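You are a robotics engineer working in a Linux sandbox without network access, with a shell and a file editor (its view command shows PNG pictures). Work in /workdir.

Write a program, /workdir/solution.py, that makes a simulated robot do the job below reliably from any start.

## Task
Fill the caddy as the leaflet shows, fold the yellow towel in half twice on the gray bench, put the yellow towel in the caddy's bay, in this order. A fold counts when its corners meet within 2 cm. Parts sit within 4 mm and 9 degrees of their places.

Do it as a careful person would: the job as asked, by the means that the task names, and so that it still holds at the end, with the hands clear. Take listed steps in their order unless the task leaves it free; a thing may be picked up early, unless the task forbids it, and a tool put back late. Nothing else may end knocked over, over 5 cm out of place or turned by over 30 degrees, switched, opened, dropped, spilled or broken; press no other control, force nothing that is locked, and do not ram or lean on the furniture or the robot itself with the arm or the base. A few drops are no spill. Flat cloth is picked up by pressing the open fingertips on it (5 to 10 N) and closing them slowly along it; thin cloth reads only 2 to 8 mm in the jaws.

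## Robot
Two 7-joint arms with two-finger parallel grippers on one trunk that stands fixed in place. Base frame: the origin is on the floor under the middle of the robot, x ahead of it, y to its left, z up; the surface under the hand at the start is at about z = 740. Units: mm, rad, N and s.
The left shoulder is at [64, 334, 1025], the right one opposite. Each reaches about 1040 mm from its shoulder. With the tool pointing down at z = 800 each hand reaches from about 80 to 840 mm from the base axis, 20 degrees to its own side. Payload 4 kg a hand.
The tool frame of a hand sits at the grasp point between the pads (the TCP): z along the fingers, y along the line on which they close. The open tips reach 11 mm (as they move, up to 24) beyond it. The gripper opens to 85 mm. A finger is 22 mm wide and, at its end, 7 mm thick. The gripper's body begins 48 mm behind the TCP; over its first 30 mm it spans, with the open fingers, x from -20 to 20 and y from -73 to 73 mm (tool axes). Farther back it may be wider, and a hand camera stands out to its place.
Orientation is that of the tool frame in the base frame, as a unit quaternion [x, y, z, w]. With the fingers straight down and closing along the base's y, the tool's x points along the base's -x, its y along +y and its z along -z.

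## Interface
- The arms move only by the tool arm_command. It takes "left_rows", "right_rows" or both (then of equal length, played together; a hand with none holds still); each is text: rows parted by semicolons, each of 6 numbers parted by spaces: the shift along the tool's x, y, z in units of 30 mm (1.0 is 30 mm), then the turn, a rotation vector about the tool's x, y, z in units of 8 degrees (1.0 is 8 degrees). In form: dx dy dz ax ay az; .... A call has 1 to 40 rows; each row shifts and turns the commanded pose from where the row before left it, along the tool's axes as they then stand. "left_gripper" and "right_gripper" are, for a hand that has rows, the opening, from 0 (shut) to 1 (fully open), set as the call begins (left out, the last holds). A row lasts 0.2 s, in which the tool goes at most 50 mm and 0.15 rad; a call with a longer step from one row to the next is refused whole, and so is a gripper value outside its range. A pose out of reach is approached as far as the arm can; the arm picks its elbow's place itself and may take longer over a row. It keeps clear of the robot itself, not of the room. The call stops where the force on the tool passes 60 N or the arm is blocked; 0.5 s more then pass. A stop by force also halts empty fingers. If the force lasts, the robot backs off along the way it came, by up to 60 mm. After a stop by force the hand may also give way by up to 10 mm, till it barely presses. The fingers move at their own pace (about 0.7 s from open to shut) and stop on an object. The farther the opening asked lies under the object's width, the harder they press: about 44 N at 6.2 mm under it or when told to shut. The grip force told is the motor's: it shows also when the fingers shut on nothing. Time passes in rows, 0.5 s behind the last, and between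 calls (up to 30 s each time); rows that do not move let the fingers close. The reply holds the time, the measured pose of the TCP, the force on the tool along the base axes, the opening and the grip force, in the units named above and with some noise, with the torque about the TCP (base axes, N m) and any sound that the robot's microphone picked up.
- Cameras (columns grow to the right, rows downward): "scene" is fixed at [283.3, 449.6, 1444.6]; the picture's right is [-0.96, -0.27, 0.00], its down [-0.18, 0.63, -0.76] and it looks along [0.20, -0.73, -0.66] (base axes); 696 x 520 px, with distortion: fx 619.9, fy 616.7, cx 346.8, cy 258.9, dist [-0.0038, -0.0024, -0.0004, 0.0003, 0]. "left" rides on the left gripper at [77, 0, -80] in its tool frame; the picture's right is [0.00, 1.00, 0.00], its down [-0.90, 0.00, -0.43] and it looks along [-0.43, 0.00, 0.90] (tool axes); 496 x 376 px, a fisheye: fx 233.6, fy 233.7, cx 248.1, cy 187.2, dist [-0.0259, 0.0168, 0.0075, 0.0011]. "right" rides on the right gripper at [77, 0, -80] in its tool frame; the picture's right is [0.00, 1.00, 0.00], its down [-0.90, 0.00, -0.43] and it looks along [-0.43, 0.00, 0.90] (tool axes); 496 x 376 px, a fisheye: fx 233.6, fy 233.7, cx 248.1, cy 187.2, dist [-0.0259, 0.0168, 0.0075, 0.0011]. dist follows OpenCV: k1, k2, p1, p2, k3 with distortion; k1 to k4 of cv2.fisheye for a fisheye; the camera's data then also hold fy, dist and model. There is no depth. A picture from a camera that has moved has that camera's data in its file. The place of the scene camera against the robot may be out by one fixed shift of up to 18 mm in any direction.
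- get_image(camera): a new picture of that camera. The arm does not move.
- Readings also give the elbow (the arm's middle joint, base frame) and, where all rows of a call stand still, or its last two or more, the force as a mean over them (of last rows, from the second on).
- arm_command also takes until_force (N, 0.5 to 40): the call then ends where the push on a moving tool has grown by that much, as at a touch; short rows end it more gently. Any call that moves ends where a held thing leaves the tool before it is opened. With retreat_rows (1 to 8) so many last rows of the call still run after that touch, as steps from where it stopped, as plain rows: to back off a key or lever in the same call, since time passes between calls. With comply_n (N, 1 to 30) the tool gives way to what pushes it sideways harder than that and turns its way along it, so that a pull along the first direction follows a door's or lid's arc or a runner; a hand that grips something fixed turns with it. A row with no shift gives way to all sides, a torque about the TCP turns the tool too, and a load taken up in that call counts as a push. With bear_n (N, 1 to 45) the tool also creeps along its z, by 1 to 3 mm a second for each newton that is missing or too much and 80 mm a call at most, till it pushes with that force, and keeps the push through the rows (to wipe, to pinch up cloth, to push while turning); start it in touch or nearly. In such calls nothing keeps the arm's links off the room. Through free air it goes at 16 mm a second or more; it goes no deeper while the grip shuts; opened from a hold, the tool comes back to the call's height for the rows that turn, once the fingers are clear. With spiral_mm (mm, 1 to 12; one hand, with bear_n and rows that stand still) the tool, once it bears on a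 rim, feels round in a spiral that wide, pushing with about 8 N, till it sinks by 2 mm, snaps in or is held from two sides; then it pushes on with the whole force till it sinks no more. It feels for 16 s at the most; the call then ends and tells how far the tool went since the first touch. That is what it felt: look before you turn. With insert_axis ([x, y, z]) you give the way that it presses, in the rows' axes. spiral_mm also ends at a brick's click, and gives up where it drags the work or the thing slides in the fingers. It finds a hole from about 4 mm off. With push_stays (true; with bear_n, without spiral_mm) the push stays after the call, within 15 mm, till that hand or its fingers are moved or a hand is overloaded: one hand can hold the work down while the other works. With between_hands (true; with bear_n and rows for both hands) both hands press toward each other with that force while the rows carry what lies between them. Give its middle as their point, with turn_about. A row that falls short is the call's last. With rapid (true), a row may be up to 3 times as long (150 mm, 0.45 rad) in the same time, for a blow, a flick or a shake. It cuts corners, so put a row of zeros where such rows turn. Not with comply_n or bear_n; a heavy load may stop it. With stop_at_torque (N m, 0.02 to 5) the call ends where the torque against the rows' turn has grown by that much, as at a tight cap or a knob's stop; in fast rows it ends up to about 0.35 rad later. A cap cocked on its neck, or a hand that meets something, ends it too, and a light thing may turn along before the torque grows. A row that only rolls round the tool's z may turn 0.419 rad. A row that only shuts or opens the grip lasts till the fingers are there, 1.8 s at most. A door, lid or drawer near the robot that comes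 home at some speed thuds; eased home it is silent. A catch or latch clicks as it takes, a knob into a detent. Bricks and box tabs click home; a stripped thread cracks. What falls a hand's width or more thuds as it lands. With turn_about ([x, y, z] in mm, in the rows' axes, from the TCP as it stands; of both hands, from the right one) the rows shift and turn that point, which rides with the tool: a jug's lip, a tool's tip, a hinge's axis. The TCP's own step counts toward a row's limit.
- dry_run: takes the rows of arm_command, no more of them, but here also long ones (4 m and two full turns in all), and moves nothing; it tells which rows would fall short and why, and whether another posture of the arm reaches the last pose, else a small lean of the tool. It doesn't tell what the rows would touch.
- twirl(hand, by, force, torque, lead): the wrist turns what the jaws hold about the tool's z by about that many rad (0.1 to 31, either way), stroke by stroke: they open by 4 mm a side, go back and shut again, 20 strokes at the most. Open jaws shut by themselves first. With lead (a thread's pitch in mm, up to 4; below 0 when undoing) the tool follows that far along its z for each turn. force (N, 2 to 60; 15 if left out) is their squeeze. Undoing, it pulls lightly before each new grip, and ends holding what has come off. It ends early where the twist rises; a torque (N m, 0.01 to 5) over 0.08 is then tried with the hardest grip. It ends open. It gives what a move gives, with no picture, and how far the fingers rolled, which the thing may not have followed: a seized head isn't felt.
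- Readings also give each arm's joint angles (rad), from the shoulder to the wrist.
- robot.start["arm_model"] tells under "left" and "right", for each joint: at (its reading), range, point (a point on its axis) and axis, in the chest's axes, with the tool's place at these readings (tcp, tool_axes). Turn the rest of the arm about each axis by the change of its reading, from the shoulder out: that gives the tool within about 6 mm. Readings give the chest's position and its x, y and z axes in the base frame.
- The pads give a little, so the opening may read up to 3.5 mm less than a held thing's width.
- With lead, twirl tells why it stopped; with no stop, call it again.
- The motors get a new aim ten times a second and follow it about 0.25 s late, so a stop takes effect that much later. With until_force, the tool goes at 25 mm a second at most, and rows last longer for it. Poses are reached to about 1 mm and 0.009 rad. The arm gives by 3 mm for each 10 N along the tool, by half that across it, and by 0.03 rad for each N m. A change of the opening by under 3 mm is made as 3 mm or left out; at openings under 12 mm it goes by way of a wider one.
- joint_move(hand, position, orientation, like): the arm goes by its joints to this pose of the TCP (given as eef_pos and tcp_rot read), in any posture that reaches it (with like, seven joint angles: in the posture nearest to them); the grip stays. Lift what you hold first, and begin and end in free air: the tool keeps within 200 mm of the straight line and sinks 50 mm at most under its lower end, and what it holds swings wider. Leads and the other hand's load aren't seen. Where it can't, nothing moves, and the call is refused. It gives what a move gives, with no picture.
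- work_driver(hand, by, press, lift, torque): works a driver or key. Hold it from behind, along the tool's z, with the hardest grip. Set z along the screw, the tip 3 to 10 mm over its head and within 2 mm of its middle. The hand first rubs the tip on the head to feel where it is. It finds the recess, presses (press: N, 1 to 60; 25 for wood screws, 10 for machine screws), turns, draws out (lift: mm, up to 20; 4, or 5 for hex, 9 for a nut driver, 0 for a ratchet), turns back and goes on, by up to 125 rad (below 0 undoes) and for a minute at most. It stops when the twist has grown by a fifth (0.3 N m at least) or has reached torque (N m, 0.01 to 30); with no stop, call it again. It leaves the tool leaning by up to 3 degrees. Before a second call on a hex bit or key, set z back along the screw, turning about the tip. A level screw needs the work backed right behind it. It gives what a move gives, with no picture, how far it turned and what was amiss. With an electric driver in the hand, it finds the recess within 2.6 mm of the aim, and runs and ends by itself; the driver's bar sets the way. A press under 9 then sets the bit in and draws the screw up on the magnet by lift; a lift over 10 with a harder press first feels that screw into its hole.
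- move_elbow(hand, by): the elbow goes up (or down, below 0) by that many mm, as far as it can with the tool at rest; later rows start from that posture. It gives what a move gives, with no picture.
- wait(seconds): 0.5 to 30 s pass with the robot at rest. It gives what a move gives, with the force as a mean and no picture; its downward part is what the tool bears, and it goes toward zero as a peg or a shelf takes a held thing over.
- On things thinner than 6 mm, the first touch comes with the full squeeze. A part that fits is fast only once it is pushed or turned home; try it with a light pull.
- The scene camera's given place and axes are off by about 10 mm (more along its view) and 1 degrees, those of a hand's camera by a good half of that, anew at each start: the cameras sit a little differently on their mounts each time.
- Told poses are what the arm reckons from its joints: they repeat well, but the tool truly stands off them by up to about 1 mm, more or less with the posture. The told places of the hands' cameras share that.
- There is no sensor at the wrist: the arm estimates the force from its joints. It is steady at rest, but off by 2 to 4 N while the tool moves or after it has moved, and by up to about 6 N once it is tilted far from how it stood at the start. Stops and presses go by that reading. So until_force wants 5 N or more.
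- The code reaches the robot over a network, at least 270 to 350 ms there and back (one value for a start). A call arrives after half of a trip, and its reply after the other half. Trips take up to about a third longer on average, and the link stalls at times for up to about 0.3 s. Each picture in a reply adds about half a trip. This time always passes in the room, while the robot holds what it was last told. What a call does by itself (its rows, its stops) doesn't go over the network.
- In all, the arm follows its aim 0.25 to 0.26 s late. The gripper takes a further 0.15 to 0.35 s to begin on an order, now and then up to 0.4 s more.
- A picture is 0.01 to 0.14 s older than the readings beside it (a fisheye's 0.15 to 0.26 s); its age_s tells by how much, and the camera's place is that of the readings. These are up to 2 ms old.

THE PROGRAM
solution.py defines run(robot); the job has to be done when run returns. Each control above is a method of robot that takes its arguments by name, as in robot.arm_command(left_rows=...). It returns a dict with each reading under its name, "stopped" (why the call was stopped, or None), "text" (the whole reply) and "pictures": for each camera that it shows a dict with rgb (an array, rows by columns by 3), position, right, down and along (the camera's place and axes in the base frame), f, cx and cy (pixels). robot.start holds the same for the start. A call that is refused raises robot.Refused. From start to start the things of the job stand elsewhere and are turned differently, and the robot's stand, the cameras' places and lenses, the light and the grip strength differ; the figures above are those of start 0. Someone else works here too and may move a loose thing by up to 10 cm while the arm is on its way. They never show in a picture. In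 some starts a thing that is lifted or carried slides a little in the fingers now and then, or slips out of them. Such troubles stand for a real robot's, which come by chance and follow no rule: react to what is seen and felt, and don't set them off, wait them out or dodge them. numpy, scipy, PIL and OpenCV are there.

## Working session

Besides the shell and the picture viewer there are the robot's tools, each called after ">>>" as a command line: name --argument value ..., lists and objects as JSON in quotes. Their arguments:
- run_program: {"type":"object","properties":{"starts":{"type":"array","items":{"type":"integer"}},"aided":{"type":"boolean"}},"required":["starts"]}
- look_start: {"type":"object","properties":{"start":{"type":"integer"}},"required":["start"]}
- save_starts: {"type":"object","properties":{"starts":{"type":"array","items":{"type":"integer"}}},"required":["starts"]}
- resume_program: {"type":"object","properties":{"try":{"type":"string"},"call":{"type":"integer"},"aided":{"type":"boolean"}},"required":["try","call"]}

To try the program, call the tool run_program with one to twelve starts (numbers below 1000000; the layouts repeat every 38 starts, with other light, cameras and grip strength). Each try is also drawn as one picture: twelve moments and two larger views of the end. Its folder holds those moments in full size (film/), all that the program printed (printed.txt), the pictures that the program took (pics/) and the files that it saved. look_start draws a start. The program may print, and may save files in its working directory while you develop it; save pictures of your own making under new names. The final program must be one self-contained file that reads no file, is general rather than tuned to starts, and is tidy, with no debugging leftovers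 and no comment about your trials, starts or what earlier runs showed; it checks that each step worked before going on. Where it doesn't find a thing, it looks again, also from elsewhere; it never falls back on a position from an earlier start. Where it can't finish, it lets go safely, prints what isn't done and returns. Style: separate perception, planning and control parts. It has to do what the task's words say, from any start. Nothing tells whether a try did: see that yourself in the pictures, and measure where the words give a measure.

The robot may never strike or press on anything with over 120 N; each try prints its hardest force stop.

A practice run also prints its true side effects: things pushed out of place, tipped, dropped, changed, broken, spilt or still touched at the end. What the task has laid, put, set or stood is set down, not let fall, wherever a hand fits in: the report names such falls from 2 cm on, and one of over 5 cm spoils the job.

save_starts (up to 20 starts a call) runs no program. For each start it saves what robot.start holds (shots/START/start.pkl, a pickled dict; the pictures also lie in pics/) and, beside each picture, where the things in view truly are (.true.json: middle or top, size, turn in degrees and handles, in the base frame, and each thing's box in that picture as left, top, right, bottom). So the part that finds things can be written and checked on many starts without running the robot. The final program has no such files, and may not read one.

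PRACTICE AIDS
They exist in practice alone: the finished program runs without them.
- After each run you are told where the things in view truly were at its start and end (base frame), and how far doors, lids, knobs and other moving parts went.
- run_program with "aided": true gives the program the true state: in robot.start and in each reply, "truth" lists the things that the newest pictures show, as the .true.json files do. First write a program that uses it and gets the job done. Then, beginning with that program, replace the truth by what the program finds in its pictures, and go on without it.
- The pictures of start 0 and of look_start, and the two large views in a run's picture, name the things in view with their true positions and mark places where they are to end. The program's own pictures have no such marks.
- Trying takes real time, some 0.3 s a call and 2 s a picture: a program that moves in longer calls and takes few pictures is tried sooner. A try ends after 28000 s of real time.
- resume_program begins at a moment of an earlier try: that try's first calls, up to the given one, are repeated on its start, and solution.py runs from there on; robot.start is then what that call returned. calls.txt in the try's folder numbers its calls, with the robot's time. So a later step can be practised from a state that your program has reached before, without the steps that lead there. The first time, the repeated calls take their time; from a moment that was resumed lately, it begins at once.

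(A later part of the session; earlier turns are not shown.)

```bash
cd /workdir; cat src/20_view.py src/10_geom.py src/30_kin.py src/32_room.py
```

```text
# ============================================================================
# Perception: pictures
# ============================================================================

# Mean and spread of log(red / green), log(blue / green) and log(brightness), against the bench's.
COLOURS = {
    "bench": ((0.0, 0.0, -0.06), (0.03, 0.035, 0.17)),
    "wood": ((0.18, -0.28, 0.0), (0.05, 0.06, 0.28)),
    "shaded wood": ((0.28, -0.45, -0.7), (0.08, 0.08, 0.3)),
    "green": ((-0.36, -0.19, -0.35), (0.09, 0.07, 0.4)),
    "yellow": ((0.16, -0.68, -0.15), (0.08, 0.17, 0.35)),
    "red": ((0.93, -0.16, -0.55), (0.17, 0.08, 0.32)),
    "orange": ((0.54, -0.33, -0.37), (0.09, 0.07, 0.27)),
    "blue": ((-0.3, 0.42, -0.33), (0.13, 0.1, 0.33)),
    "bamboo": ((0.17, -0.35, -0.15), (0.065, 0.07, 0.35)),
    "brown": ((0.26, -0.17, -0.8), (0.065, 0.09, 0.33)),
    "black": ((0.07, -0.04, -0.95), (0.055, 0.075, 0.36)),
    "white": ((0.02, -0.01, 0.15), (0.04, 0.045, 0.2)),
}
BACKDROP = ("bench", "wood", "green", "yellow")
WOODS = ("wood", "shaded wood")
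DARKS = ("black", "brown", "shaded wood")  # these tint one another
DISTINCT = ("bench", "green", "yellow", "red", "orange", "blue", "brown", "black")


class View:
    """A picture of a hand's fisheye camera, with the camera's place corrected by `mount`."""

    def __init__(self, picture, mount, tool, opening):
        self.rgb = np.asarray(picture["rgb"], np.float32)
        self.focal = vec(picture["f"], picture["fy"])
        self.centre = vec(picture["cx"], picture["cy"])
        self.dist = np.array(picture["dist"], float)
        axes = np.array([picture["right"], picture["down"], picture["along"]], float).T
        self.told = Pose(picture["position"], Rotation.from_matrix(axes).as_matrix())
        self.tool, self.opening = tool, opening
        self._fits, self._tone, self._slopes = {}, None, None
        self.set_mount(mount)

    def set_mount(self, mount):
        self.camera = self.told @ Pose(mount[:3], rot_vector(np.radians(mount[3:])))
        self._margin = 3 if mount.any() else 41
        self._clear = self._ground = None

    def _stretch(self, angle):
        square, k = angle * angle, self.dist
        return 1 + square * (k[0] + square * (k[1] + square * (k[2] + square * k[3])))

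    def project(self, points):
        local = self.camera.local(points)
        off_axis = np.hypot(local[..., 0], local[..., 1]) + 1e-9
        angle = np.minimum(np.arctan2(off_axis, local[..., 2]), 1.5)
        return local[..., :2] * (angle * self._stretch(angle) / off_axis)[..., None] * self.focal + self.centre

    def rays(self, pixels):
        flat = (np.asarray(pixels, float) - self.centre) / self.focal
        radius = angle = np.linalg.norm(flat, axis=-1, keepdims=True) + 1e-9
        for _ in range(6):
            angle = radius / self._stretch(angle)
        return np.concatenate([flat * np.sin(angle) / radius, np.cos(angle)], axis=-1) @ self.camera.R.T

    def on_level(self, pixels, z):
        rays = self.rays(pixels)
        return self.camera.p + rays * (z - self.camera.p[2]) / np.minimum(rays[..., 2:], -0.05)

    def cover(self, shapes, grow=1):
        """Mask of the picture that convex shapes (each a set of points) take up."""
        mask = np.zeros(self.rgb.shape[:2], np.uint8)
        for points in shapes:
            if len(points) == 8 and np.ptp(points, axis=0).max() > 100:
                points = np.linspace(points[:, None], points[None], 7).reshape(-1, 3)
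            fill_hull(mask, self.project(points), 1)
        return cv2.dilate(mask, np.ones((grow, grow), np.uint8)) > 0

    @property
    def clear(self):
        """1 where the picture shows the room, 0 on the hand and outside the lens."""
        if self._clear is None:
            rows, columns = np.indices(self.rgb.shape[:2])
            lens = np.hypot(columns - self.centre[0], rows - self.centre[1]) < 1.04 * self.focal[0]
            hand = self.cover([self.tool.apply(box_corners(*box)) for box in hand_boxes(self.opening)[:9]],
                              self._margin)
            self._clear = (lens & ~hand).astype(np.float32)
        return self._clear

    @property
    def ground(self):
        """For each pixel, where its ray meets the bench's level."""
        if self._ground is None:
            self._ground = self.on_level(np.dstack(np.indices(self.rgb.shape[:2])[::-1]), BENCH_Z)
        return self._ground

    @property
    def tone(self):
        """The picture in the terms of COLOURS."""
        if self._tone is None:
            red, green, blue = cv2.split(cv2.GaussianBlur(self.rgb, (0, 0), 0.7) + 6)
            light = (red + green + blue) / 3
            tone = np.log(cv2.merge([red / green, blue / green, light]))
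            gray = (self.clear > 0) & (light > 80) & (np.maximum(red, green) < 255)
            usual = vec(0.07, -0.13, np.log(170))
            for spread in (0.2, 0.08, 0.05):
                gray &= np.abs(tone[..., :2] - usual[:2]).max(axis=-1) < spread
                if gray.sum() > 200:
                    usual = np.median(tone[gray], axis=0)
            self._tone = tone - usual.astype(np.float32)
        return self._tone

    @property
    def slopes(self):
        """The picture's gradients along its columns and rows."""
        if self._slopes is None:
            self._slopes = np.gradient(cv2.GaussianBlur(self.rgb, (0, 0), 0.9), axis=(1, 0))
        return self._slopes

    def fit(self, colour):
        """Log likelihood of each pixel under one colour."""
        if colour not in self._fits:
            mean, spread = (np.array(values, np.float32) for values in COLOURS[colour])
            miss = (((self.tone - mean) / spread) ** 2).sum(axis=-1)
            self._fits[colour] = -4.5 * np.log1p(miss / 6) - np.log(spread).sum()
        return self._fits[colour]

    def evidence(self, colour, rivals):
        """From -1 to 1 for each pixel: does it show this colour rather than a rival? 0 where unseen."""
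        best = np.max([self.fit(rival) - 1.5 * ({colour, rival} <= set(DARKS)) for rival in rivals if rival != colour],
                      axis=0)
        return np.tanh((self.fit(colour) - np.maximum(best, -1.0)) / 3) * self.clear

    def sample(self, image, points):
        return sample(image, self.project(points))


def sample(image, pixels):
    """Values of an image at pixels (n, m, 2); 0 outside of it."""
    return cv2.remap(image, np.asarray(pixels, np.float32), None, cv2.INTER_LINEAR)


def fill_hull(image, pixels, value):
    hull = cv2.convexHull(np.asarray(pixels, np.float32))
    cv2.fillConvexPoly(image, np.round(hull * 16).astype(np.int32), value, shift=4)


def disc(radius):
    size = 2 * int(radius) + 1
    return cv2.getStructuringElement(cv2.MORPH_ELLIPSE, (size, size))


class Grid:
    """A level raster in some frame; rows run along its x, columns along its y."""

    def __init__(self, x0, x1, y0, y1, step, frame=None):
        self.step, self.origin = step, vec(x0, y0)
        self.frame = frame or Pose(np.zeros(3))
        self.x, self.y = np.meshgrid(np.arange(x0, x1, step), np.arange(y0, y1, step), indexing="ij")

    def points(self, z):
        return self.frame.apply(np.dstack([self.x, self.y, np.full(self.x.shape, z - self.frame.p[2])]))

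    def place(self, row, column, z=BENCH_Z):
        return at_height(self.frame.apply(np.r_[self.origin + self.step * vec(row, column), 0]), z)

    def inside(self, x0, x1, y0, y1):
        return (self.x >= x0) & (self.x <= x1) & (self.y >= y0) & (self.y <= y1)

    def blend(self, views, images, z):
        """The mean of one image for each view, laid on the level z, over the views that see each cell."""
        points, total, weight = self.points(z), 0.0, 1e-3
        for view, image in zip(views, images):
            pixels = view.project(points)
            steep = np.clip(unit(view.camera.p - points)[..., 2], 0, 1) ** 3
            total = total + steep * sample(np.float32(image * view.clear), pixels)
            weight = weight + steep * sample(view.clear, pixels)
        return (total / weight).astype(np.float32)

    def evidence(self, views, colour, z):
        return self.blend(views, [view.evidence(colour, BACKDROP) for view in views], z)


# ============================================================================
# Geometry helpers (mm; angles in degrees unless they are joint angles)
# ============================================================================

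UP = np.array([0.0, 0.0, 1.0])


def vec(*values):
    return np.array(values, float)


def unit(v):
    v = np.asarray(v, float)
    return v / (np.linalg.norm(v, axis=-1, keepdims=True) + 1e-12)


def distance(a, b):
    return float(np.linalg.norm(np.subtract(a, b)))


def wrap(angle, period=360.0):
    return (angle + period / 2) % period - period / 2


def bearing(v):
    return float(np.degrees(np.arctan2(v[1], v[0])))


def heading(angle):
    return vec(np.cos(np.radians(angle)), np.sin(np.radians(angle)), 0.0)


def at_height(point, z):
    return vec(point[0], point[1], z)


def rot_z(angle):
    c, s = np.cos(np.radians(angle)), np.sin(np.radians(angle))
    return np.array([[c, -s, 0], [s, c, 0], [0, 0, 1]])


def rot_y(angle):
    c, s = np.cos(np.radians(angle)), np.sin(np.radians(angle))
    return np.array([[c, 0, s], [0, 1, 0], [-s, 0, c]])


def rot_x(angle):
    c, s = np.cos(np.radians(angle)), np.sin(np.radians(angle))
    return np.array([[1, 0, 0], [0, c, -s], [0, s, c]])


def rot_vector(v):
    """Rotation matrix of a rotation vector in rad."""
    return cv2.Rodrigues(np.asarray(v, float))[0]


def swing_between(a, b):
    """The shortest rotation vector that turns one unit vector into another."""
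    axis = np.cross(a, b)
    return unit(axis) * np.arctan2(np.linalg.norm(axis), a @ b)


def hand_down(facing, lean=0.0):
    """Tool axes with the fingers down and the camera on the side `facing`.

    A positive lean swings the fingers toward that side and the camera up.
    """
    return rot_z(facing) @ rot_y(-lean) @ np.diag([1.0, -1.0, -1.0])


class Pose:
    """A rigid frame: origin p, and axes in the columns of R."""

    def __init__(self, p, R=None):
        self.p = np.array(p, float)
        self.R = np.eye(3) if R is None else np.array(R, float)

    def __matmul__(self, other):
        return Pose(self.p + self.R @ other.p, self.R @ other.R)

    def inverse(self):
        return Pose(-self.R.T @ self.p, self.R.T)

    def apply(self, points):
        return np.asarray(points, float) @ self.R.T + self.p

    def local(self, points):
        return (np.asarray(points, float) - self.p) @ self.R

    def shifted(self, shift):
        return Pose(self.p + shift, self.R)

    def turned(self, R, about):
        return Pose(about + R @ (self.p - about), R @ self.R)

    def at_height(self, z):
        return Pose(at_height(self.p, z), self.R)

    def backed(self, length):
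        return Pose(self.p - length * self.R[:, 2], self.R)

    @property
    def yaw(self):
        return bearing(self.R[:, 0])


# ============================================================================
# Planning: the arm's reach
# ============================================================================

class Reach:
    """Closed-form kinematics of one arm (shoulder, elbow and wrist as points)."""

    def __init__(self, model, chest):
        points = np.array(model["point"], float) + chest
        self.limit = np.array(model["range"], float)[:, 1]
        self.shoulder = at_height(points[0], points[1][2])
        self.upper = distance(points[3], points[1])
        self.fore = distance(points[5], points[3])
        self.hand = distance(np.add(model["tcp"], chest), points[5])
        mirror = np.sign(model["axis"][0][2])
        self.sign = vec(mirror, 1, -mirror, 1, -mirror, 1, -mirror)

    def joints(self, p, R, swivel=0.0):
        """Joint angles for tool poses (n, 3) and (n, 3, 3), and the wrist's span."""
        to_wrist = p - self.hand * R[:, :, 2] - self.shoulder
        span = np.linalg.norm(to_wrist, axis=1)
        along = to_wrist / span[:, None]
        d = np.clip(span, self.upper - self.fore + 1, self.upper + self.fore - 0.1)
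        rise = np.arccos((self.upper ** 2 + d ** 2 - self.fore ** 2) / (2 * self.upper * d))[:, None]
        above = unit(UP - along * along[:, 2:])
        out = np.cos(swivel) * above + np.sin(swivel) * np.cross(along, above)
        upper = np.cos(rise) * along + np.sin(rise) * out
        fore = unit(along * d[:, None] - self.upper * upper)
        hinge = unit(np.cross(upper, fore))
        wrist = np.stack([np.cross(hinge, fore), hinge, fore], axis=1) @ R
        ahead = np.where(np.sum(upper[:, :2] * along[:, :2], axis=1) < 0, -1.0, 1.0)
        base = np.arctan2(ahead * upper[:, 1], ahead * upper[:, 0])
        side = np.stack([-np.sin(base), np.cos(base), 0 * base], axis=1)
        twist = np.arctan2(np.sum(np.cross(side, hinge) * upper, axis=1), np.sum(side * hinge, axis=1))
        q = np.stack([base, ahead * np.arccos(upper[:, 2]), twist,
                      np.arccos(np.clip(np.sum(upper * fore, axis=1), -1, 1)),
                      np.arctan2(wrist[:, 1, 2], wrist[:, 0, 2]), np.arccos(np.clip(wrist[:, 2, 2], -1, 1)),
                      np.arctan2(-wrist[:, 2, 1], wrist[:, 2, 0])], axis=1)
        return q * self.sign, span

    def slack(self, q, span):
        """How far postures are from the arm's limits, in rad (100 mm of span count as 1)."""
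        room = self.limit - np.abs(q)
        room[:, [4, 6]] -= 0.25
        return np.minimum(room.min(axis=1), (self.upper + self.fore - 6 - span) / 100)

    def flipped(self, q):
        """The same tool poses with the wrist bent the other way."""
        other = q * vec(1, 1, 1, 1, 1, -1, 1)
        other[:, [4, 6]] = wrap(other[:, [4, 6]] + np.pi, 2 * np.pi)
        return other

    def posture(self, poses):
        """The least twisted posture for each pose, and its slack."""
        q, span = self.joints(*stacked(poses))
        q = np.where(np.abs(q[:, 4:5]) > 1.9, self.flipped(q), q)
        return q, self.slack(q, span)

    def ease(self, poses):
        return float(self.posture(poses)[1].min())

    def follow(self, poses, now):
        """Least slack along a dense path that begins at joint angles `now`, and its last posture."""
        q, span = self.joints(*stacked(poses))
        last = np.array(now, float)
        for i, options in enumerate(np.stack([q, self.flipped(q)], axis=1)):
            options[:, [4, 6]] = last[[4, 6]] + wrap(options[:, [4, 6]] - last[[4, 6]], 2 * np.pi)
            last = q[i] = options[np.argmin(np.abs(options - last)[:, 4:].sum(axis=1))]
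        slack = self.slack(q, span)
        return float(slack[min(len(slack) - 1, 3):].min()), last

    def way(self, start, goals, now, step=48.0):
        """A dense path through poses that rolls the wrist the way it has room for, and its least slack."""
        path, least = [], np.inf
        for goal in goals:
            legs = [between(start, goal, rows_needed(start, goal, step, way), way) for way in (False, True)]
            outcomes = [self.follow(leg, now) for leg in legs]
            way = int(outcomes[0][0] < 0.05 and outcomes[1][0] > outcomes[0][0] + 0.1)
            path += legs[way] + [goal]
            start, now, least = goal, outcomes[way][1], min(least, outcomes[way][0])
        return path, least


def stacked(poses):
    return np.array([pose.p for pose in poses]), np.array([pose.R for pose in poses])


def between(start, end, count, long_way=False):
    """Poses after `start` up to `end`: a straight line, a swing of the fingers and a roll about them."""
    swing, roll = swing_and_roll(start, end, long_way)
    return [Pose(start.p + (end.p - start.p) * s, rot_vector(swing * s) @ start.R @ rot_z(roll * s))
            for s in np.arange(1, count + 1) / count]


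def swing_and_roll(start, end, long_way=False):
    swing = swing_between(start.R[:, 2], end.R[:, 2])
    roll = bearing(((rot_vector(swing) @ start.R).T @ end.R)[:, 0])
    return swing, roll - np.copysign(360.0, roll) if long_way else roll


def rows_needed(start, end, step, long_way=False, turn=0.14):
    swing, roll = swing_and_roll(start, end, long_way)
    angle = np.hypot(np.linalg.norm(swing), np.radians(roll))
    return max(1, int(np.ceil(max(distance(start.p, end.p) / step, angle / turn))))


# ============================================================================
# Planning: room for the hand
# ============================================================================

def box_surface(box, spacing):
    axes = [np.linspace(low, high, int(np.ceil((high - low) / spacing)) + 1) for low, high in np.reshape(box, (3, 2))]
    points = np.stack(np.meshgrid(*axes, indexing="ij"), axis=-1)
    shell = np.ones(points.shape[:3], bool)
    shell[1:-1, 1:-1, 1:-1] = False
    return points[shell]


@lru_cache(maxsize=None)
def hand_points(opening):
    """Points on the fingers and on the rest of the hand, in the tool frame."""
    boxes = hand_boxes(opening)
    return (np.vstack([box_surface(box, 6) for box in boxes[:4]]),
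            np.vstack([box_surface(box, 12) for box in boxes[4:]]))


class Relief:
    """The heights of all things on the bench, widened by several margins. What stays above it is free."""

    MARGINS = (1.0, 4.0, 8.0, 14.0)

    def __init__(self, scene, without=None, extra=()):
        self.grid = Grid(0, 1300, -1200, 800, 2.0)
        top = np.full(self.grid.x.shape, BENCH_Z, np.float32)
        shapes = [*scene.furniture(), *scene.part_shapes(without), *extra]
        for shape in sorted(shapes, key=lambda shape: shape[:, 2].max()):
            fill_hull(top, ((shape[:, :2] - self.grid.origin) / 2)[:, ::-1], float(shape[:, 2].max()))
        walls = (self.grid.x > scene.bench[1] - 15) | (self.grid.y < scene.bench[2] + 15)
        self.tops = [np.where(walls, WALL_TOP, cv2.dilate(top, disc(margin / 2))) for margin in self.MARGINS]

    def cells(self, points):
        index = np.clip(np.round((points[..., :2] - self.grid.origin) / 2), 0, np.subtract(self.grid.x.shape, 1))
        return tuple(np.moveaxis(index.astype(int), -1, 0))

    def rise(self, poses, points):
        """For each margin and pose: how far points that ride on the pose must go up to be free."""
        p, R = stacked(poses)
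        placed = points @ R.transpose(0, 2, 1) + p[:, None]
        cells = self.cells(placed)
        return np.array([(top[cells] - placed[..., 2]).max(axis=1) for top in self.tops])

    def free_spots(self, scene, count=7):
        """Points of flat, bare tops with room round them, the handiest first; none on the towel's side."""
        inner = scene.on_bench(self.grid.points(BENCH_Z), 15) & (self.grid.y < scene.caddy.p[1] + CADDY_HALF[1])
        room = sum(2 * cv2.distanceTransform(np.uint8(inner & (self.tops[0] == level)), cv2.DIST_L2, 3)
                   for level in (BENCH_Z, BOARD_Z, FLOOR_Z))
        away = np.hypot(self.grid.x - HANDY_PLACE[0], self.grid.y - HANDY_PLACE[1])
        score = np.where(room > 45, np.minimum(room, 85) - 0.2 * away, -np.inf)
        for _ in range(count):
            cell = np.unravel_index(score.argmax(), score.shape)
            yield self.grid.place(*cell, self.tops[0][cell])
            score[np.hypot(self.grid.x - self.grid.x[cell], self.grid.y - self.grid.y[cell]) < 100] = -np.inf


def leg_over(reach, relief, start, goal, now, points):
    """Poses up, across and down to a goal that keep points of the tool frame over everything."""
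    height = min(start.p[2], goal.p[2])
    for _ in range(3):
        stops = [pose.at_height(max(pose.p[2], height)) for pose in (start, goal)]
        across = [stops[0]] + reach.way(stops[0], stops[1:], now, 20.0)[0]
        lifts = relief.rise(across, points)[-1] + 12
        if lifts.max() < 1:
            return [stop for stop, end in zip(stops, (start, goal)) if stop.p[2] > end.p[2] + 1] + [goal]
        height = max(pose.p[2] + lift for pose, lift in zip(across, lifts) if lift > 0)
    return None


def route(reach, relief, start, goal, now, opening, load=None, least_slack=-0.03):
    """A dense path to a goal that keeps the hand and its load over everything, or None if the arm has none."""
    points = np.vstack([*hand_points(round(opening)), *([] if load is None else [load])])
    middle = between(start, goal, 2)[0]
    inward = unit(at_height(reach.shoulder - middle.p, 0))
    neutral = hand_down(bearing(middle.R[:, 1]) + 90)
    best = (least_slack, None)
    for via in (None, Pose(middle.p, neutral), Pose(middle.p + 110 * inward, neutral), middle.shifted(-90 * inward)):
        ends = [start, goal] if via is None else [start, via.at_height(max(via.p[2], 900)), goal]
        legs = [leg_over(reach, relief, a, b, now, points) for a, b in zip(ends, ends[1:])]
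        if all(legs):
            path, slack = reach.way(start, sum(legs, []), now)
            if slack > 0.03:
                return path
            best = max(best, (slack, path), key=lambda entry: entry[0])
    return best[1]


def overhead_poses(reach, pose):
    """Poses in reach, high enough to swing the hand freely, over a pose or drawn in from it."""
    inward = unit(at_height(reach.shoulder - pose.p, 0))
    for pull in (0, 70, 140, 210, -80):
        high = pose.shifted(pull * inward).at_height(max(pose.p[2], SAFE_Z))
        if reach.ease([high]) > 0.1:
            yield high
```

```bash
cd /workdir; ls runs | tr '\n' ' '; ls exp; cat exp/_tw.py; for r in 008 009 010; do echo "=== $r"; awk '/^import builtins/{f=1} f' runs/${r}_start7/solution.py | tail -n +40 | head -120; done
```

```text
003_start0 004_start0 004_start11 004_start7 005_start0 005_start11 005_start7 006_start0 006_start11 006_start7 007_start0 007_start11 007_start7 008_start0 008_start11 008_start14 008_start7 009_start7 010_start7 011_start0 011_start13 011_start18 011_start2 011_start21 011_start26 011_start29 011_start30 011_start31 011_start4 011_start8 011_start9 012_start29 013_start29 014_start11 015_start0 015_start11 015_start26 015_start9 016_start0 016_start9 017_start0 017_start11 017_start26 017_start9 018_start7 019_start7 020_start7 021_start7 022_start7 023_start7 024_start7 025_start7 026_start7 027_start7 028_start7 029_start7 030_start7 031_start7 032_start7 033_start7 034_start7 035_start13 035_start21 035_start30 035_start7 036_start13 036_start21 036_start30 036_start7 _th.py
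_tw.py
data1.py
fill.py
prof.py
steps.py
t1.py
t10.py
t11.py
t2.py
t3.py
t4.py
t5.py
t6.py
t7.py
t8.py
t9.py
tw.py
def corners(spy): return np.array(spy.truth['yellow towel']['own_corners'] if 'own_corners' in spy.truth['yellow towel'] else [v for k, v in spy.truth['yellow towel'].items() if 'corner' in k][0], float)
def print(*a): log('!!', *a)
def go1(arm, pose, opening=None):
    path, slack = arm.reach.way(arm.aim, pose if isinstance(pose, list) else [pose], arm.joints)
    arm.run(path, opening)
    if not arm.is_at(path[-1]): print('regroup', arm.side, slack); arm.regroup(path[-1])
def both(rig, pairs, **kw):
    return rig.move({rig.left: [p[0] for p in pairs], rig.right: [p[1] for p in pairs]}, **kw)
def still2(rig, rows, opening=None, **kw):
    return rig.play({a: [a.aim] * rows for a in (rig.left, rig.right)}, opening, 0, **kw)
def state(spy, rig, tag):
    C = corners(spy); t = spy.truth['yellow towel']
    print(tag, 'w', rig.left.width, rig.right.width, 'C', C.round().astype(int).tolist(), [v for k, v in t.items() if 'open' in k])
def edge_poses(a, b, n, op=28, inset=-4, side=12, z=767.5):
    """a: left corner, b: right corner, n: outward normal"""
    u = unit(at_height(a - b, 0)); f = bearing(u); n = np.cross(u, UP) * np.sign(np.cross(u, UP) @ n)
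    return tuple(Pose(at_height(c - n * (inset + op / 2) - s * u * side, z), hand_down(f if s > 0 else f + 180)) for c, s in ((a, 1), (b, -1)))
def pinch2(rig, g, op=28, force=7):
    both(rig, [tuple(p.shifted(25 * UP) for p in g), g], step=20, opening=op)
    still2(rig, 4, bear_n=force); still2(rig, 1, 0, bear_n=force); print('pinch', rig.left.width, rig.right.width, rig.left.pose.p[2], rig.right.pose.p[2])
def pair(x, y, z, w, lean=0):
    return tuple(Pose([x, y + s * w / 2, z], rot_y(-lean) @ hand_down(90 * s)) for s in (1, -1))
def edge_of(C, d):
    e = C[np.argsort(-(C @ d))[:2]]; return e[np.argsort(-e[:, 1])]
def overview(spy, rig, tag, x, y):
    both(rig, [tuple(a.aim.shifted(70 * UP) for a in (rig.left, rig.right))], step=25, settle=0)
    both(rig, [(Pose([450, 480, 1000], hand_down(90)), Pose([x, y - 60, 980], hand_down(-90, 15)))], opening=85); rig.right.look(); state(spy, rig, tag)
def flip(p): return Pose(p.p, p.R @ rot_z(180))
def pr2(*a): l, r = pr(*a); return l, flip(r)
def pr(c, f, w, lean=0, splay=(0, 0)):
    return tuple(Pose(np.array(c, float) + s * w / 2 * heading(f + 90), rot_z(f) @ rot_y(-lean) @ hand_down(90 * s, k)) for s, k in zip((1, -1), splay))
def look_over(spy, rig, tag, c):
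    both(rig, [tuple(a.aim.shifted(70 * UP) for a in (rig.left, rig.right))], step=25, settle=0)
    go1(rig.left, Pose([450, 480, 1000], hand_down(90)))
    go1(rig.right, Pose([c[0], c[1] - 60, 960], hand_down(-90, 15)), 85); rig.right.look(); state(spy, rig, tag)
def spread(spy):
    C = corners(spy); return round(max(distance(a, b) for a in C for b in C))
def sweep_pinch(rig, g, inward, op, force=7, share=0.5):
    both(rig, [tuple(p.shifted(40 * UP) for p in g), g], step=25, opening=op)
    still2(rig, 6, bear_n=force); z = rig.left.pose.p[2], rig.right.pose.p[2]
    n = int(round(op / 4.4))
    rig.play({a: between(a.aim, a.aim.shifted(share * (op - 4) * inward), n) for a in (rig.left, rig.right)}, 0, 1, bear_n=force)
    print('pinch', z, rig.left.width, rig.right.width, rig.left.pose.p, rig.right.pose.p)
=== 008
            if np.linalg.norm(e)<1e-3: return q
            J=np.vstack([np.cross(A,p1-P).T/300,A.T])
            if fix3 is not None: J[:,2]=0
            d=J.T@np.linalg.solve(J@J.T+1e-3*np.eye(6),e)
            q+=d*min(1,0.5/np.abs(d).max())
        return None
    def margin(s,q): return np.minimum(q-s.lim[:,0],s.lim[:,1]-q)
    def ik(s,p,R,fix3=0.0):
        w=p-310*R[:,2]-s.pt[0]; az=np.arctan2(w[1],w[0])*s.ax[0][2]
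        q=s.solve(p,R,[az,0.5,0,1.4,0,1.2,0],fix3,80)
        if q is None: return None
        if q[5]<0: q[4]+=np.pi;q[5]*=-1;q[6]+=np.pi
        return (q+np.pi)%(2*np.pi)-np.pi
class Short(Exception): pass
class B2(B):
    def __init__(s,robot):
        B.__init__(s,robot); st=robot.start
        s.K={h:Chain(st['arm_model'][h],np.array(st['chest position'])) for h in ('left','right')} if 'arm_model' in st else pickle.load(open('/workdir/tmp/K.pkl','rb'))
    def path(s,paths,**kw):
        r=B.path(s,paths,**kw)
        if 'out of reach' in r['text']:
            print('SHORT',[l for l in r['text'].split('\n') if 'out of reach' in l],[r[h+'_joint angles'] for h in paths])
            if max(np.linalg.norm(s.pose(h)[0]-paths[h][-1][0]) for h in paths)>15: raise Short()
        return r
    def travel(s,h,p,R):
        q=s.K[h].ik(np.array(p,float),R)
        if q is None or s.K[h].margin(q).min()<0: print('no ik',p,q); raise Short()
        s.jm(h,p,R,like=[float(x) for x in q]); print('    like',np.round(q,2).tolist())
def project(c,P):
    Q=(np.asarray(P,float)-c['position'])@np.array([c['right'],c['down'],c['along']]).T
    r=np.hypot(Q[...,0],Q[...,1])+1e-9; th=np.arctan2(r,Q[...,2]); k=c['dist']; t2=th*th
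    d=th*(1+t2*(k[0]+t2*(k[1]+t2*(k[2]+t2*k[3]))))/r
    return np.stack([Q[...,0]*d*c['f']+c['cx'],Q[...,1]*d*c['fy']+c['cy']],-1)
def towel_outline(c,centre,half=330,res=1.0):
    n=int(2*half/res); g=(np.arange(n)-n/2)*res
    X,Y=np.meshgrid(centre[0]+g,centre[1]+g)
    m=project(c,np.stack([X,Y,np.full_like(X,742)],-1)).astype(np.float32)
    im=cv2.remap(cv2.GaussianBlur(c['rgb'],(3,3),0.6),m[...,0],m[...,1],cv2.INTER_LINEAR).astype(float)+1
    r,gg,b=im[...,0],im[...,1],im[...,2]
    mask=((b/gg<0.58)&(gg/r>0.66)&(gg/r<1.05)&(r>45)).astype(np.uint8)
    mask=cv2.morphologyEx(mask,cv2.MORPH_OPEN,np.ones((3,3),np.uint8))
    cs,_=cv2.findContours(mask,cv2.RETR_EXTERNAL,cv2.CHAIN_APPROX_NONE)
    cnt=max(cs,key=cv2.contourArea)[:,0].astype(float)
    return (cnt-n/2)*res+np.array(centre[:2])
def arms_of(out,i,L=28):
    n=len(out); res=[]
    for sg in (1,-1):
        j=i
        while np.linalg.norm(out[j%n]-out[i])<L and abs(j-i)<n/2: j+=sg
        res.append((out[j%n]-out[i])/np.linalg.norm(out[j%n]-out[i]))
    return res
def bisector(out,i):
    a,b=arms_of(out,i); d=a+b
    return d/np.linalg.norm(d),np.degrees(np.arccos(np.clip(a@b,-1,1)))
def ang(v): return np.degrees(np.arctan2(v[1],v[0]))
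def wrap(a): return (a+180)%360-180
def pinch2(b,h,xy,yaw,opening=0.5,force=8,z0=785,pitch=0):
    R=nat(yaw,pitch)
    b.go(h,[xy[0],xy[1],850],R,grip=opening)
    b.go(h,[xy[0],xy[1],z0],R)
    b.go(h,[xy[0],xy[1],750],R,until_force=6,step=10)
    b.still(h,4,grip=0,bear_n=force)
def near_yaw(yaw,ref): return yaw if abs(wrap(yaw-ref))<=90 else wrap(yaw+180)
def look_down(b,h,xy,yaw,z=1060,pitch=0,grip=1.0,joint=False):
    R=nat(yaw,pitch); p=V(xy[0],xy[1],z)-(27+pitch*4)*dirv(yaw)
    if joint: b.travel(h,p,R)
    else: b.go(h,p,R,grip=grip,tail=1)
    return b.look(h)
def rays(c,uv):
    uv=np.asarray(uv,float); x=(uv[...,0]-c['cx'])/c['f']; y=(uv[...,1]-c['cy'])/c['fy']
    rd=np.hypot(x,y)+1e-9; th=rd.copy(); k=c['dist']
    for _ in range(10):
        t2=th*th; th=rd/(1+t2*(k[0]+t2*(k[1]+t2*(k[2]+t2*k[3]))))
    return np.stack([np.sin(th)*x/rd,np.sin(th)*y/rd,np.cos(th)],-1)@np.array([c['right'],c['down'],c['along']])
def lowest_ray(c,top):
    im=cv2.GaussianBlur(c['rgb'],(3,3),0.6).astype(float)+1
    r,gg,b=im[...,0],im[...,1],im[...,2]
    mask=((b/gg<0.5)&(gg/r>0.6)&(gg/r<1.05)&(r>35)).astype(np.uint8)
    mask=cv2.morphologyEx(mask,cv2.MORPH_OPEN,np.ones((2,2),np.uint8))
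    n,lab,st,_=cv2.connectedComponentsWithStats(mask)
    k=1+np.argmax(st[1:,4]); v,u=np.nonzero(lab==k)
    d=rays(c,np.c_[u,v]); i=np.argsort(d[:,2])[:4]
    d=d[i].mean(0); return c['position'],d/np.linalg.norm(d)
def meet(rs):
    A=sum(np.eye(3)-np.outer(d,d) for o,d in rs); B_=sum((np.eye(3)-np.outer(d,d))@o for o,d in rs)
    p=np.linalg.solve(A,B_); return p,max(np.linalg.norm(np.cross(p-o,d)) for o,d in rs)
YAW={'left':-70,'right':70}
def other(h): return 'left' if h=='right' else 'right'
def run2(b,ws,**kw): return b.path({h:[w[h] for w in ws] for h in ('left','right')},**kw)
def pinch3(b,h,xy,yaw,opening=0.5,force=8,z0=785,pitch=0):
    R=ori(yaw,pitch)
    b.go(h,[xy[0],xy[1],850],R,grip=opening)
    b.go(h,[xy[0],xy[1],z0],R)
    b.go(h,[xy[0],xy[1],750],R,until_force=6,step=10)
    b.still(h,4,grip=0,bear_n=force)
    print('pinch',h,b.r[h+'_width'],b.r[h+'_finger_force'])
def take_lowest(b,h,ztip):
    y=YAW[h]; R=ori(y,90); o=other(h); top=b.pose(o)[0]; side=dirv(y+90)
    b.travel(h,V(top[0],top[1],ztip+24)-190*dirv(y)-55*side,R)
    O,d=lowest_ray(b.look(h),top)
    z=O[2]+d[2]*np.linalg.norm((top-O)[:2])/np.linalg.norm(d[:2])
    if abs(z-ztip)>30:
        b.rel(o,[0,0,min(ztip-z,20)],tail=4); O,d=lowest_ray(b.look(h),top)
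    rs=[(O,d)]; top=b.pose(o)[0]
    b.rel(h,110*side,tail=1); rs.append(lowest_ray(b.look(h),top))
    k,gap=meet(rs); print('tip',k,gap)
    b.go(h,k+V(0,0,24)-80*dirv(y),R,tail=1); rs.append(lowest_ray(b.look(h),top))
    k,gap=meet(rs); print('tip',k,gap,'hang',np.linalg.norm(k-top))
    b.go(h,k+V(0,0,24)-3*dirv(y),R,step=25,tail=1)
    b.still(h,1,grip=0); b.look(h); print('grab',b.r[h+'_width'],b.r[h+'_finger_force'])
    return np.linalg.norm(b.pose(h)[0]-top)
def swing(b,M,L,pitch):
    pl,pr=b.pose('left')[0],b.pose('right')[0]; ws=[]; u0=(pl-pr)/np.linalg.norm(pl-pr)
    P0={h:np.degrees(np.arccos(-b.pose(h)[1][2,2])) for h in YAW}
    for a in (0.25,0.5,0.75,1):
        u=u0*(1-a)+a*V(0,1,0); u/=np.linalg.norm(u); m=(pl+pr)/2*(1-a)+a*M
        ws.append({h:(m+s*u*L/2,ori(YAW[h],P0[h]*(1-a)+a*pitch)) for h,s in (('left',1),('right',-1))})
    return ws
def run(robot):
    b=B2(robot)
=== 009
            if np.linalg.norm(e)<1e-3: return q
            J=np.vstack([np.cross(A,p1-P).T/300,A.T])
            if fix3 is not None: J[:,2]=0
            d=J.T@np.linalg.solve(J@J.T+1e-3*np.eye(6),e)
            q+=d*min(1,0.5/np.abs(d).max())
        return None
    def margin(s,q): return np.minimum(q-s.lim[:,0],s.lim[:,1]-q)
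    def ik(s,p,R,fix3=0.0):
        w=p-310*R[:,2]-s.pt[0]; az=np.arctan2(w[1],w[0])*s.ax[0][2]
        q=s.solve(p,R,[az,0.5,0,1.4,0,1.2,0],fix3,80)
        if q is None: return None
        if q[5]<0: q[4]+=np.pi;q[5]*=-1;q[6]+=np.pi
        return (q+np.pi)%(2*np.pi)-np.pi
class Short(Exception): pass
class B2(B):
    def __init__(s,robot):
        B.__init__(s,robot); st=robot.start
        if 'arm_model' not in st: print('no arm model'); st=pickle.load(open('/workdir/shots/0/start.pkl','rb'))
        s.K={h:Chain(st['arm_model'][h],np.array(st['chest position'])) for h in ('left','right')}
    def path(s,paths,**kw):
        r=B.path(s,paths,**kw)
        if 'out of reach' in r['text']:
            print('SHORT',[l for l in r['text'].split('\n') if 'out of reach' in l],[r[h+'_joint angles'] for h in paths])
            if max(np.linalg.norm(s.pose(h)[0]-paths[h][-1][0]) for h in paths)>15: raise Short()
        return r
    def travel(s,h,p,R):
        q=s.K[h].ik(np.array(p,float),R)
        if q is None or s.K[h].margin(q).min()<0: print('no ik',p,q); raise Short()
        s.jm(h,p,R,like=[float(x) for x in q]); print('    like',np.round(q,2).tolist())
def project(c,P):
    Q=(np.asarray(P,float)-c['position'])@np.array([c['right'],c['down'],c['along']]).T
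    r=np.hypot(Q[...,0],Q[...,1])+1e-9; th=np.arctan2(r,Q[...,2]); k=c['dist']; t2=th*th
    d=th*(1+t2*(k[0]+t2*(k[1]+t2*(k[2]+t2*k[3]))))/r
    return np.stack([Q[...,0]*d*c['f']+c['cx'],Q[...,1]*d*c['fy']+c['cy']],-1)
def towel_outline(c,centre,half=330,res=1.0):
    n=int(2*half/res); g=(np.arange(n)-n/2)*res
    X,Y=np.meshgrid(centre[0]+g,centre[1]+g)
    m=project(c,np.stack([X,Y,np.full_like(X,742)],-1)).astype(np.float32)
    im=cv2.remap(cv2.GaussianBlur(c['rgb'],(3,3),0.6),m[...,0],m[...,1],cv2.INTER_LINEAR).astype(float)+1
    r,gg,b=im[...,0],im[...,1],im[...,2]
    mask=((b/gg<0.58)&(gg/r>0.66)&(gg/r<1.05)&(r>45)).astype(np.uint8)
    mask=cv2.morphologyEx(mask,cv2.MORPH_OPEN,np.ones((3,3),np.uint8))
    cs,_=cv2.findContours(mask,cv2.RETR_EXTERNAL,cv2.CHAIN_APPROX_NONE)
    cnt=max(cs,key=cv2.contourArea)[:,0].astype(float)
    return (cnt-n/2)*res+np.array(centre[:2])
def arms_of(out,i,L=28):
    n=len(out); res=[]
    for sg in (1,-1):
        j=i
        while np.linalg.norm(out[j%n]-out[i])<L and abs(j-i)<n/2: j+=sg
        res.append((out[j%n]-out[i])/np.linalg.norm(out[j%n]-out[i]))
    return res
def bisector(out,i):
    a,b=arms_of(out,i); d=a+b
    return d/np.linalg.norm(d),np.degrees(np.arccos(np.clip(a@b,-1,1)))
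def ang(v): return np.degrees(np.arctan2(v[1],v[0]))
def wrap(a): return (a+180)%360-180
def pinch2(b,h,xy,yaw,opening=0.5,force=8,z0=785,pitch=0):
    R=nat(yaw,pitch)
    b.go(h,[xy[0],xy[1],850],R,grip=opening)
    b.go(h,[xy[0],xy[1],z0],R)
    b.go(h,[xy[0],xy[1],750],R,until_force=6,step=10)
    b.still(h,4,grip=0,bear_n=force)
def near_yaw(yaw,ref): return yaw if abs(wrap(yaw-ref))<=90 else wrap(yaw+180)
def look_down(b,h,xy,yaw,z=1060,pitch=0,grip=1.0,joint=False):
    R=nat(yaw,pitch); p=V(xy[0],xy[1],z)-(27+pitch*4)*dirv(yaw)
    if joint: b.travel(h,p,R)
    else: b.go(h,p,R,grip=grip,tail=1)
    return b.look(h)
def rays(c,uv):
    uv=np.asarray(uv,float); x=(uv[...,0]-c['cx'])/c['f']; y=(uv[...,1]-c['cy'])/c['fy']
    rd=np.hypot(x,y)+1e-9; th=rd.copy(); k=c['dist']
    for _ in range(10):
        t2=th*th; th=rd/(1+t2*(k[0]+t2*(k[1]+t2*(k[2]+t2*k[3]))))
    return np.stack([np.sin(th)*x/rd,np.sin(th)*y/rd,np.cos(th)],-1)@np.array([c['right'],c['down'],c['along']])
def lowest_ray(c,top):
    im=cv2.GaussianBlur(c['rgb'],(3,3),0.6).astype(float)+1
    r,gg,b=im[...,0],im[...,1],im[...,2]
    mask=((b/gg<0.5)&(gg/r>0.6)&(gg/r<1.05)&(r>35)).astype(np.uint8)
    mask=cv2.morphologyEx(mask,cv2.MORPH_OPEN,np.ones((2,2),np.uint8))
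    n,lab,st,_=cv2.connectedComponentsWithStats(mask)
    k=1+np.argmax(st[1:,4]); v,u=np.nonzero(lab==k)
    d=rays(c,np.c_[u,v]); i=np.argsort(d[:,2])[:4]
    d=d[i].mean(0); return c['position'],d/np.linalg.norm(d)
def meet(rs):
    A=sum(np.eye(3)-np.outer(d,d) for o,d in rs); B_=sum((np.eye(3)-np.outer(d,d))@o for o,d in rs)
    p=np.linalg.solve(A,B_); return p,max(np.linalg.norm(np.cross(p-o,d)) for o,d in rs)
YAW={'left':-70,'right':70}
def other(h): return 'left' if h=='right' else 'right'
def run2(b,ws,**kw): return b.path({h:[w[h] for w in ws] for h in ('left','right')},**kw)
def pinch3(b,h,xy,yaw,opening=0.5,force=8,z0=785,pitch=0):
    R=ori(yaw,pitch)
    b.go(h,[xy[0],xy[1],850],R,grip=opening)
    b.go(h,[xy[0],xy[1],z0],R)
    b.go(h,[xy[0],xy[1],750],R,until_force=6,step=10)
    b.still(h,4,grip=0,bear_n=force)
    print('pinch',h,b.r[h+'_width'],b.r[h+'_finger_force'])
def take_lowest(b,h,ztip):
    y=YAW[h]; R=ori(y,90); o=other(h); top=b.pose(o)[0]; side=dirv(y+90)
    b.travel(h,V(top[0],top[1],ztip+24)-190*dirv(y)-55*side,R)
    O,d=lowest_ray(b.look(h),top)
    z=O[2]+d[2]*np.linalg.norm((top-O)[:2])/np.linalg.norm(d[:2])
    if abs(z-ztip)>30:
        b.rel(o,[0,0,min(ztip-z,20)],tail=4); O,d=lowest_ray(b.look(h),top)
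    rs=[(O,d)]; top=b.pose(o)[0]
    b.rel(h,110*side,tail=1); rs.append(lowest_ray(b.look(h),top))
    k,gap=meet(rs); print('tip',k,gap)
    b.go(h,k+V(0,0,24)-80*dirv(y),R,tail=1); rs.append(lowest_ray(b.look(h),top))
    k,gap=meet(rs); print('tip',k,gap,'hang',np.linalg.norm(k-top))
    b.go(h,k+V(0,0,24)-3*dirv(y),R,step=25,tail=1)
    b.still(h,1,grip=0); b.look(h); print('grab',b.r[h+'_width'],b.r[h+'_finger_force'])
    return np.linalg.norm(b.pose(h)[0]-top)
def swing(b,M,L,pitch):
    pl,pr=b.pose('left')[0],b.pose('right')[0]; ws=[]; u0=(pl-pr)/np.linalg.norm(pl-pr)
    P0={h:np.degrees(np.arccos(-b.pose(h)[1][2,2])) for h in YAW}
    for a in (0.25,0.5,0.75,1):
        u=u0*(1-a)+a*V(0,1,0); u/=np.linalg.norm(u); m=(pl+pr)/2*(1-a)+a*M
        ws.append({h:(m+s*u*L/2,ori(YAW[h],P0[h]*(1-a)+a*pitch)) for h,s in (('left',1),('right',-1))})
    return ws
def run(robot):
=== 010
            if np.linalg.norm(e)<1e-3: return q
            J=np.vstack([np.cross(A,p1-P).T/300,A.T])
            if fix3 is not None: J[:,2]=0
            d=J.T@np.linalg.solve(J@J.T+1e-3*np.eye(6),e)
            q+=d*min(1,0.5/np.abs(d).max())
        return None
    def margin(s,q): return np.minimum(q-s.lim[:,0],s.lim[:,1]-q)
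    def ik(s,p,R,fix3=0.0):
        w=p-310*R[:,2]-s.pt[0]; az=np.arctan2(w[1],w[0])*s.ax[0][2]
        q=s.solve(p,R,[az,0.5,0,1.4,0,1.2,0],fix3,80)
        if q is None: return None
        if q[5]<0: q[4]+=np.pi;q[5]*=-1;q[6]+=np.pi
        return (q+np.pi)%(2*np.pi)-np.pi
class Short(Exception): pass
class B2(B):
    def __init__(s,robot):
        B.__init__(s,robot); st=robot.start
        if 'arm_model' not in st: print('no arm model'); st=pickle.load(open('/workdir/shots/0/start.pkl','rb'))
        s.K={h:Chain(st['arm_model'][h],np.array(st['chest position'])) for h in ('left','right')}
    def path(s,paths,**kw):
        r=B.path(s,paths,**kw)
        if 'out of reach' in r['text']:
            print('SHORT',[l for l in r['text'].split('\n') if 'out of reach' in l],[r[h+'_joint angles'] for h in paths])
            if max(np.linalg.norm(s.pose(h)[0]-paths[h][-1][0]) for h in paths)>15: raise Short()
        return r
    def travel(s,h,p,R):
        q=s.K[h].ik(np.array(p,float),R)
        if q is None or s.K[h].margin(q).min()<0: print('no ik',p,q); raise Short()
        s.jm(h,p,R,like=[float(x) for x in q]); print('    like',np.round(q,2).tolist())
def project(c,P):
    Q=(np.asarray(P,float)-c['position'])@np.array([c['right'],c['down'],c['along']]).T
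    r=np.hypot(Q[...,0],Q[...,1])+1e-9; th=np.arctan2(r,Q[...,2]); k=c['dist']; t2=th*th
    d=th*(1+t2*(k[0]+t2*(k[1]+t2*(k[2]+t2*k[3]))))/r
    return np.stack([Q[...,0]*d*c['f']+c['cx'],Q[...,1]*d*c['fy']+c['cy']],-1)
def towel_outline(c,centre,half=330,res=1.0):
    n=int(2*half/res); g=(np.arange(n)-n/2)*res
    X,Y=np.meshgrid(centre[0]+g,centre[1]+g)
    m=project(c,np.stack([X,Y,np.full_like(X,742)],-1)).astype(np.float32)
    im=cv2.remap(cv2.GaussianBlur(c['rgb'],(3,3),0.6),m[...,0],m[...,1],cv2.INTER_LINEAR).astype(float)+1
    r,gg,b=im[...,0],im[...,1],im[...,2]
    mask=((b/gg<0.58)&(gg/r>0.66)&(gg/r<1.05)&(r>45)).astype(np.uint8)
    mask=cv2.morphologyEx(mask,cv2.MORPH_OPEN,np.ones((3,3),np.uint8))
    cs,_=cv2.findContours(mask,cv2.RETR_EXTERNAL,cv2.CHAIN_APPROX_NONE)
    cnt=max(cs,key=cv2.contourArea)[:,0].astype(float)
    return (cnt-n/2)*res+np.array(centre[:2])
def arms_of(out,i,L=28):
    n=len(out); res=[]
    for sg in (1,-1):
        j=i
        while np.linalg.norm(out[j%n]-out[i])<L and abs(j-i)<n/2: j+=sg
        res.append((out[j%n]-out[i])/np.linalg.norm(out[j%n]-out[i]))
    return res
def bisector(out,i):
    a,b=arms_of(out,i); d=a+b
    return d/np.linalg.norm(d),np.degrees(np.arccos(np.clip(a@b,-1,1)))
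def ang(v): return np.degrees(np.arctan2(v[1],v[0]))
def wrap(a): return (a+180)%360-180
def pinch2(b,h,xy,yaw,opening=0.5,force=8,z0=785,pitch=0):
    R=nat(yaw,pitch)
    b.go(h,[xy[0],xy[1],850],R,grip=opening)
    b.go(h,[xy[0],xy[1],z0],R)
    b.go(h,[xy[0],xy[1],750],R,until_force=6,step=10)
    b.still(h,4,grip=0,bear_n=force)
def near_yaw(yaw,ref): return yaw if abs(wrap(yaw-ref))<=90 else wrap(yaw+180)
def look_down(b,h,xy,yaw,z=1060,pitch=0,grip=1.0,joint=False):
    R=nat(yaw,pitch); p=V(xy[0],xy[1],z)-(27+pitch*4)*dirv(yaw)
    if joint: b.travel(h,p,R)
    else: b.go(h,p,R,grip=grip,tail=1)
    return b.look(h)
def rays(c,uv):
    uv=np.asarray(uv,float); x=(uv[...,0]-c['cx'])/c['f']; y=(uv[...,1]-c['cy'])/c['fy']
    rd=np.hypot(x,y)+1e-9; th=rd.copy(); k=c['dist']
    for _ in range(10):
        t2=th*th; th=rd/(1+t2*(k[0]+t2*(k[1]+t2*(k[2]+t2*k[3]))))
    return np.stack([np.sin(th)*x/rd,np.sin(th)*y/rd,np.cos(th)],-1)@np.array([c['right'],c['down'],c['along']])
def lowest_ray(c,top):
    im=cv2.GaussianBlur(c['rgb'],(3,3),0.6).astype(float)+1
    r,gg,b=im[...,0],im[...,1],im[...,2]
    mask=((b/gg<0.5)&(gg/r>0.6)&(gg/r<1.05)&(r>35)).astype(np.uint8)
    mask=cv2.morphologyEx(mask,cv2.MORPH_OPEN,np.ones((2,2),np.uint8))
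    n,lab,st,_=cv2.connectedComponentsWithStats(mask)
    k=1+np.argmax(st[1:,4]); v,u=np.nonzero(lab==k)
    d=rays(c,np.c_[u,v]); i=np.argsort(d[:,2])[:4]
    d=d[i].mean(0); return c['position'],d/np.linalg.norm(d)
def meet(rs):
    A=sum(np.eye(3)-np.outer(d,d) for o,d in rs); B_=sum((np.eye(3)-np.outer(d,d))@o for o,d in rs)
    p=np.linalg.solve(A,B_); return p,max(np.linalg.norm(np.cross(p-o,d)) for o,d in rs)
YAW={'left':-70,'right':70}
def other(h): return 'left' if h=='right' else 'right'
def run2(b,ws,**kw): return b.path({h:[w[h] for w in ws] for h in ('left','right')},**kw)
def pinch3(b,h,xy,yaw,opening=0.5,force=8,z0=785,pitch=0):
    R=ori(yaw,pitch)
    b.go(h,[xy[0],xy[1],850],R,grip=opening)
    b.go(h,[xy[0],xy[1],z0],R)
    b.go(h,[xy[0],xy[1],750],R,until_force=6,step=10)
    b.still(h,4,grip=0,bear_n=force)
    print('pinch',h,b.r[h+'_width'],b.r[h+'_finger_force'])
def take_lowest(b,h,ztip):
    y=YAW[h]; R=ori(y,90); o=other(h); top=b.pose(o)[0]; side=dirv(y+90)
    b.travel(h,V(top[0],top[1],ztip+24)-190*dirv(y)-55*side,R)
    O,d=lowest_ray(b.look(h),top)
    z=O[2]+d[2]*np.linalg.norm((top-O)[:2])/np.linalg.norm(d[:2])
    if abs(z-ztip)>30:
        b.rel(o,[0,0,min(ztip-z,20)],tail=4); O,d=lowest_ray(b.look(h),top)
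    rs=[(O,d)]; top=b.pose(o)[0]
    b.rel(h,110*side,tail=1); rs.append(lowest_ray(b.look(h),top))
    k,gap=meet(rs); print('tip',k,gap)
    b.go(h,k+V(0,0,24)-80*dirv(y),R,tail=1); rs.append(lowest_ray(b.look(h),top))
    k,gap=meet(rs); print('tip',k,gap,'hang',np.linalg.norm(k-top))
    b.go(h,k+V(0,0,24)-3*dirv(y),R,step=25,tail=1)
    b.still(h,1,grip=0); b.look(h); print('grab',b.r[h+'_width'],b.r[h+'_finger_force'])
    return np.linalg.norm(b.pose(h)[0]-top)
def swing(b,M,L,pitch):
    pl,pr=b.pose('left')[0],b.pose('right')[0]; ws=[]; u0=(pl-pr)/np.linalg.norm(pl-pr)
    P0={h:np.degrees(np.arccos(-b.pose(h)[1][2,2])) for h in YAW}
    for a in (0.25,0.5,0.75,1):
        u=u0*(1-a)+a*V(0,1,0); u/=np.linalg.norm(u); m=(pl+pr)/2*(1-a)+a*M
        ws.append({h:(m+s*u*L/2,ori(YAW[h],P0[h]*(1-a)+a*pitch)) for h,s in (('left',1),('right',-1))})
    return ws
def run(robot):
```

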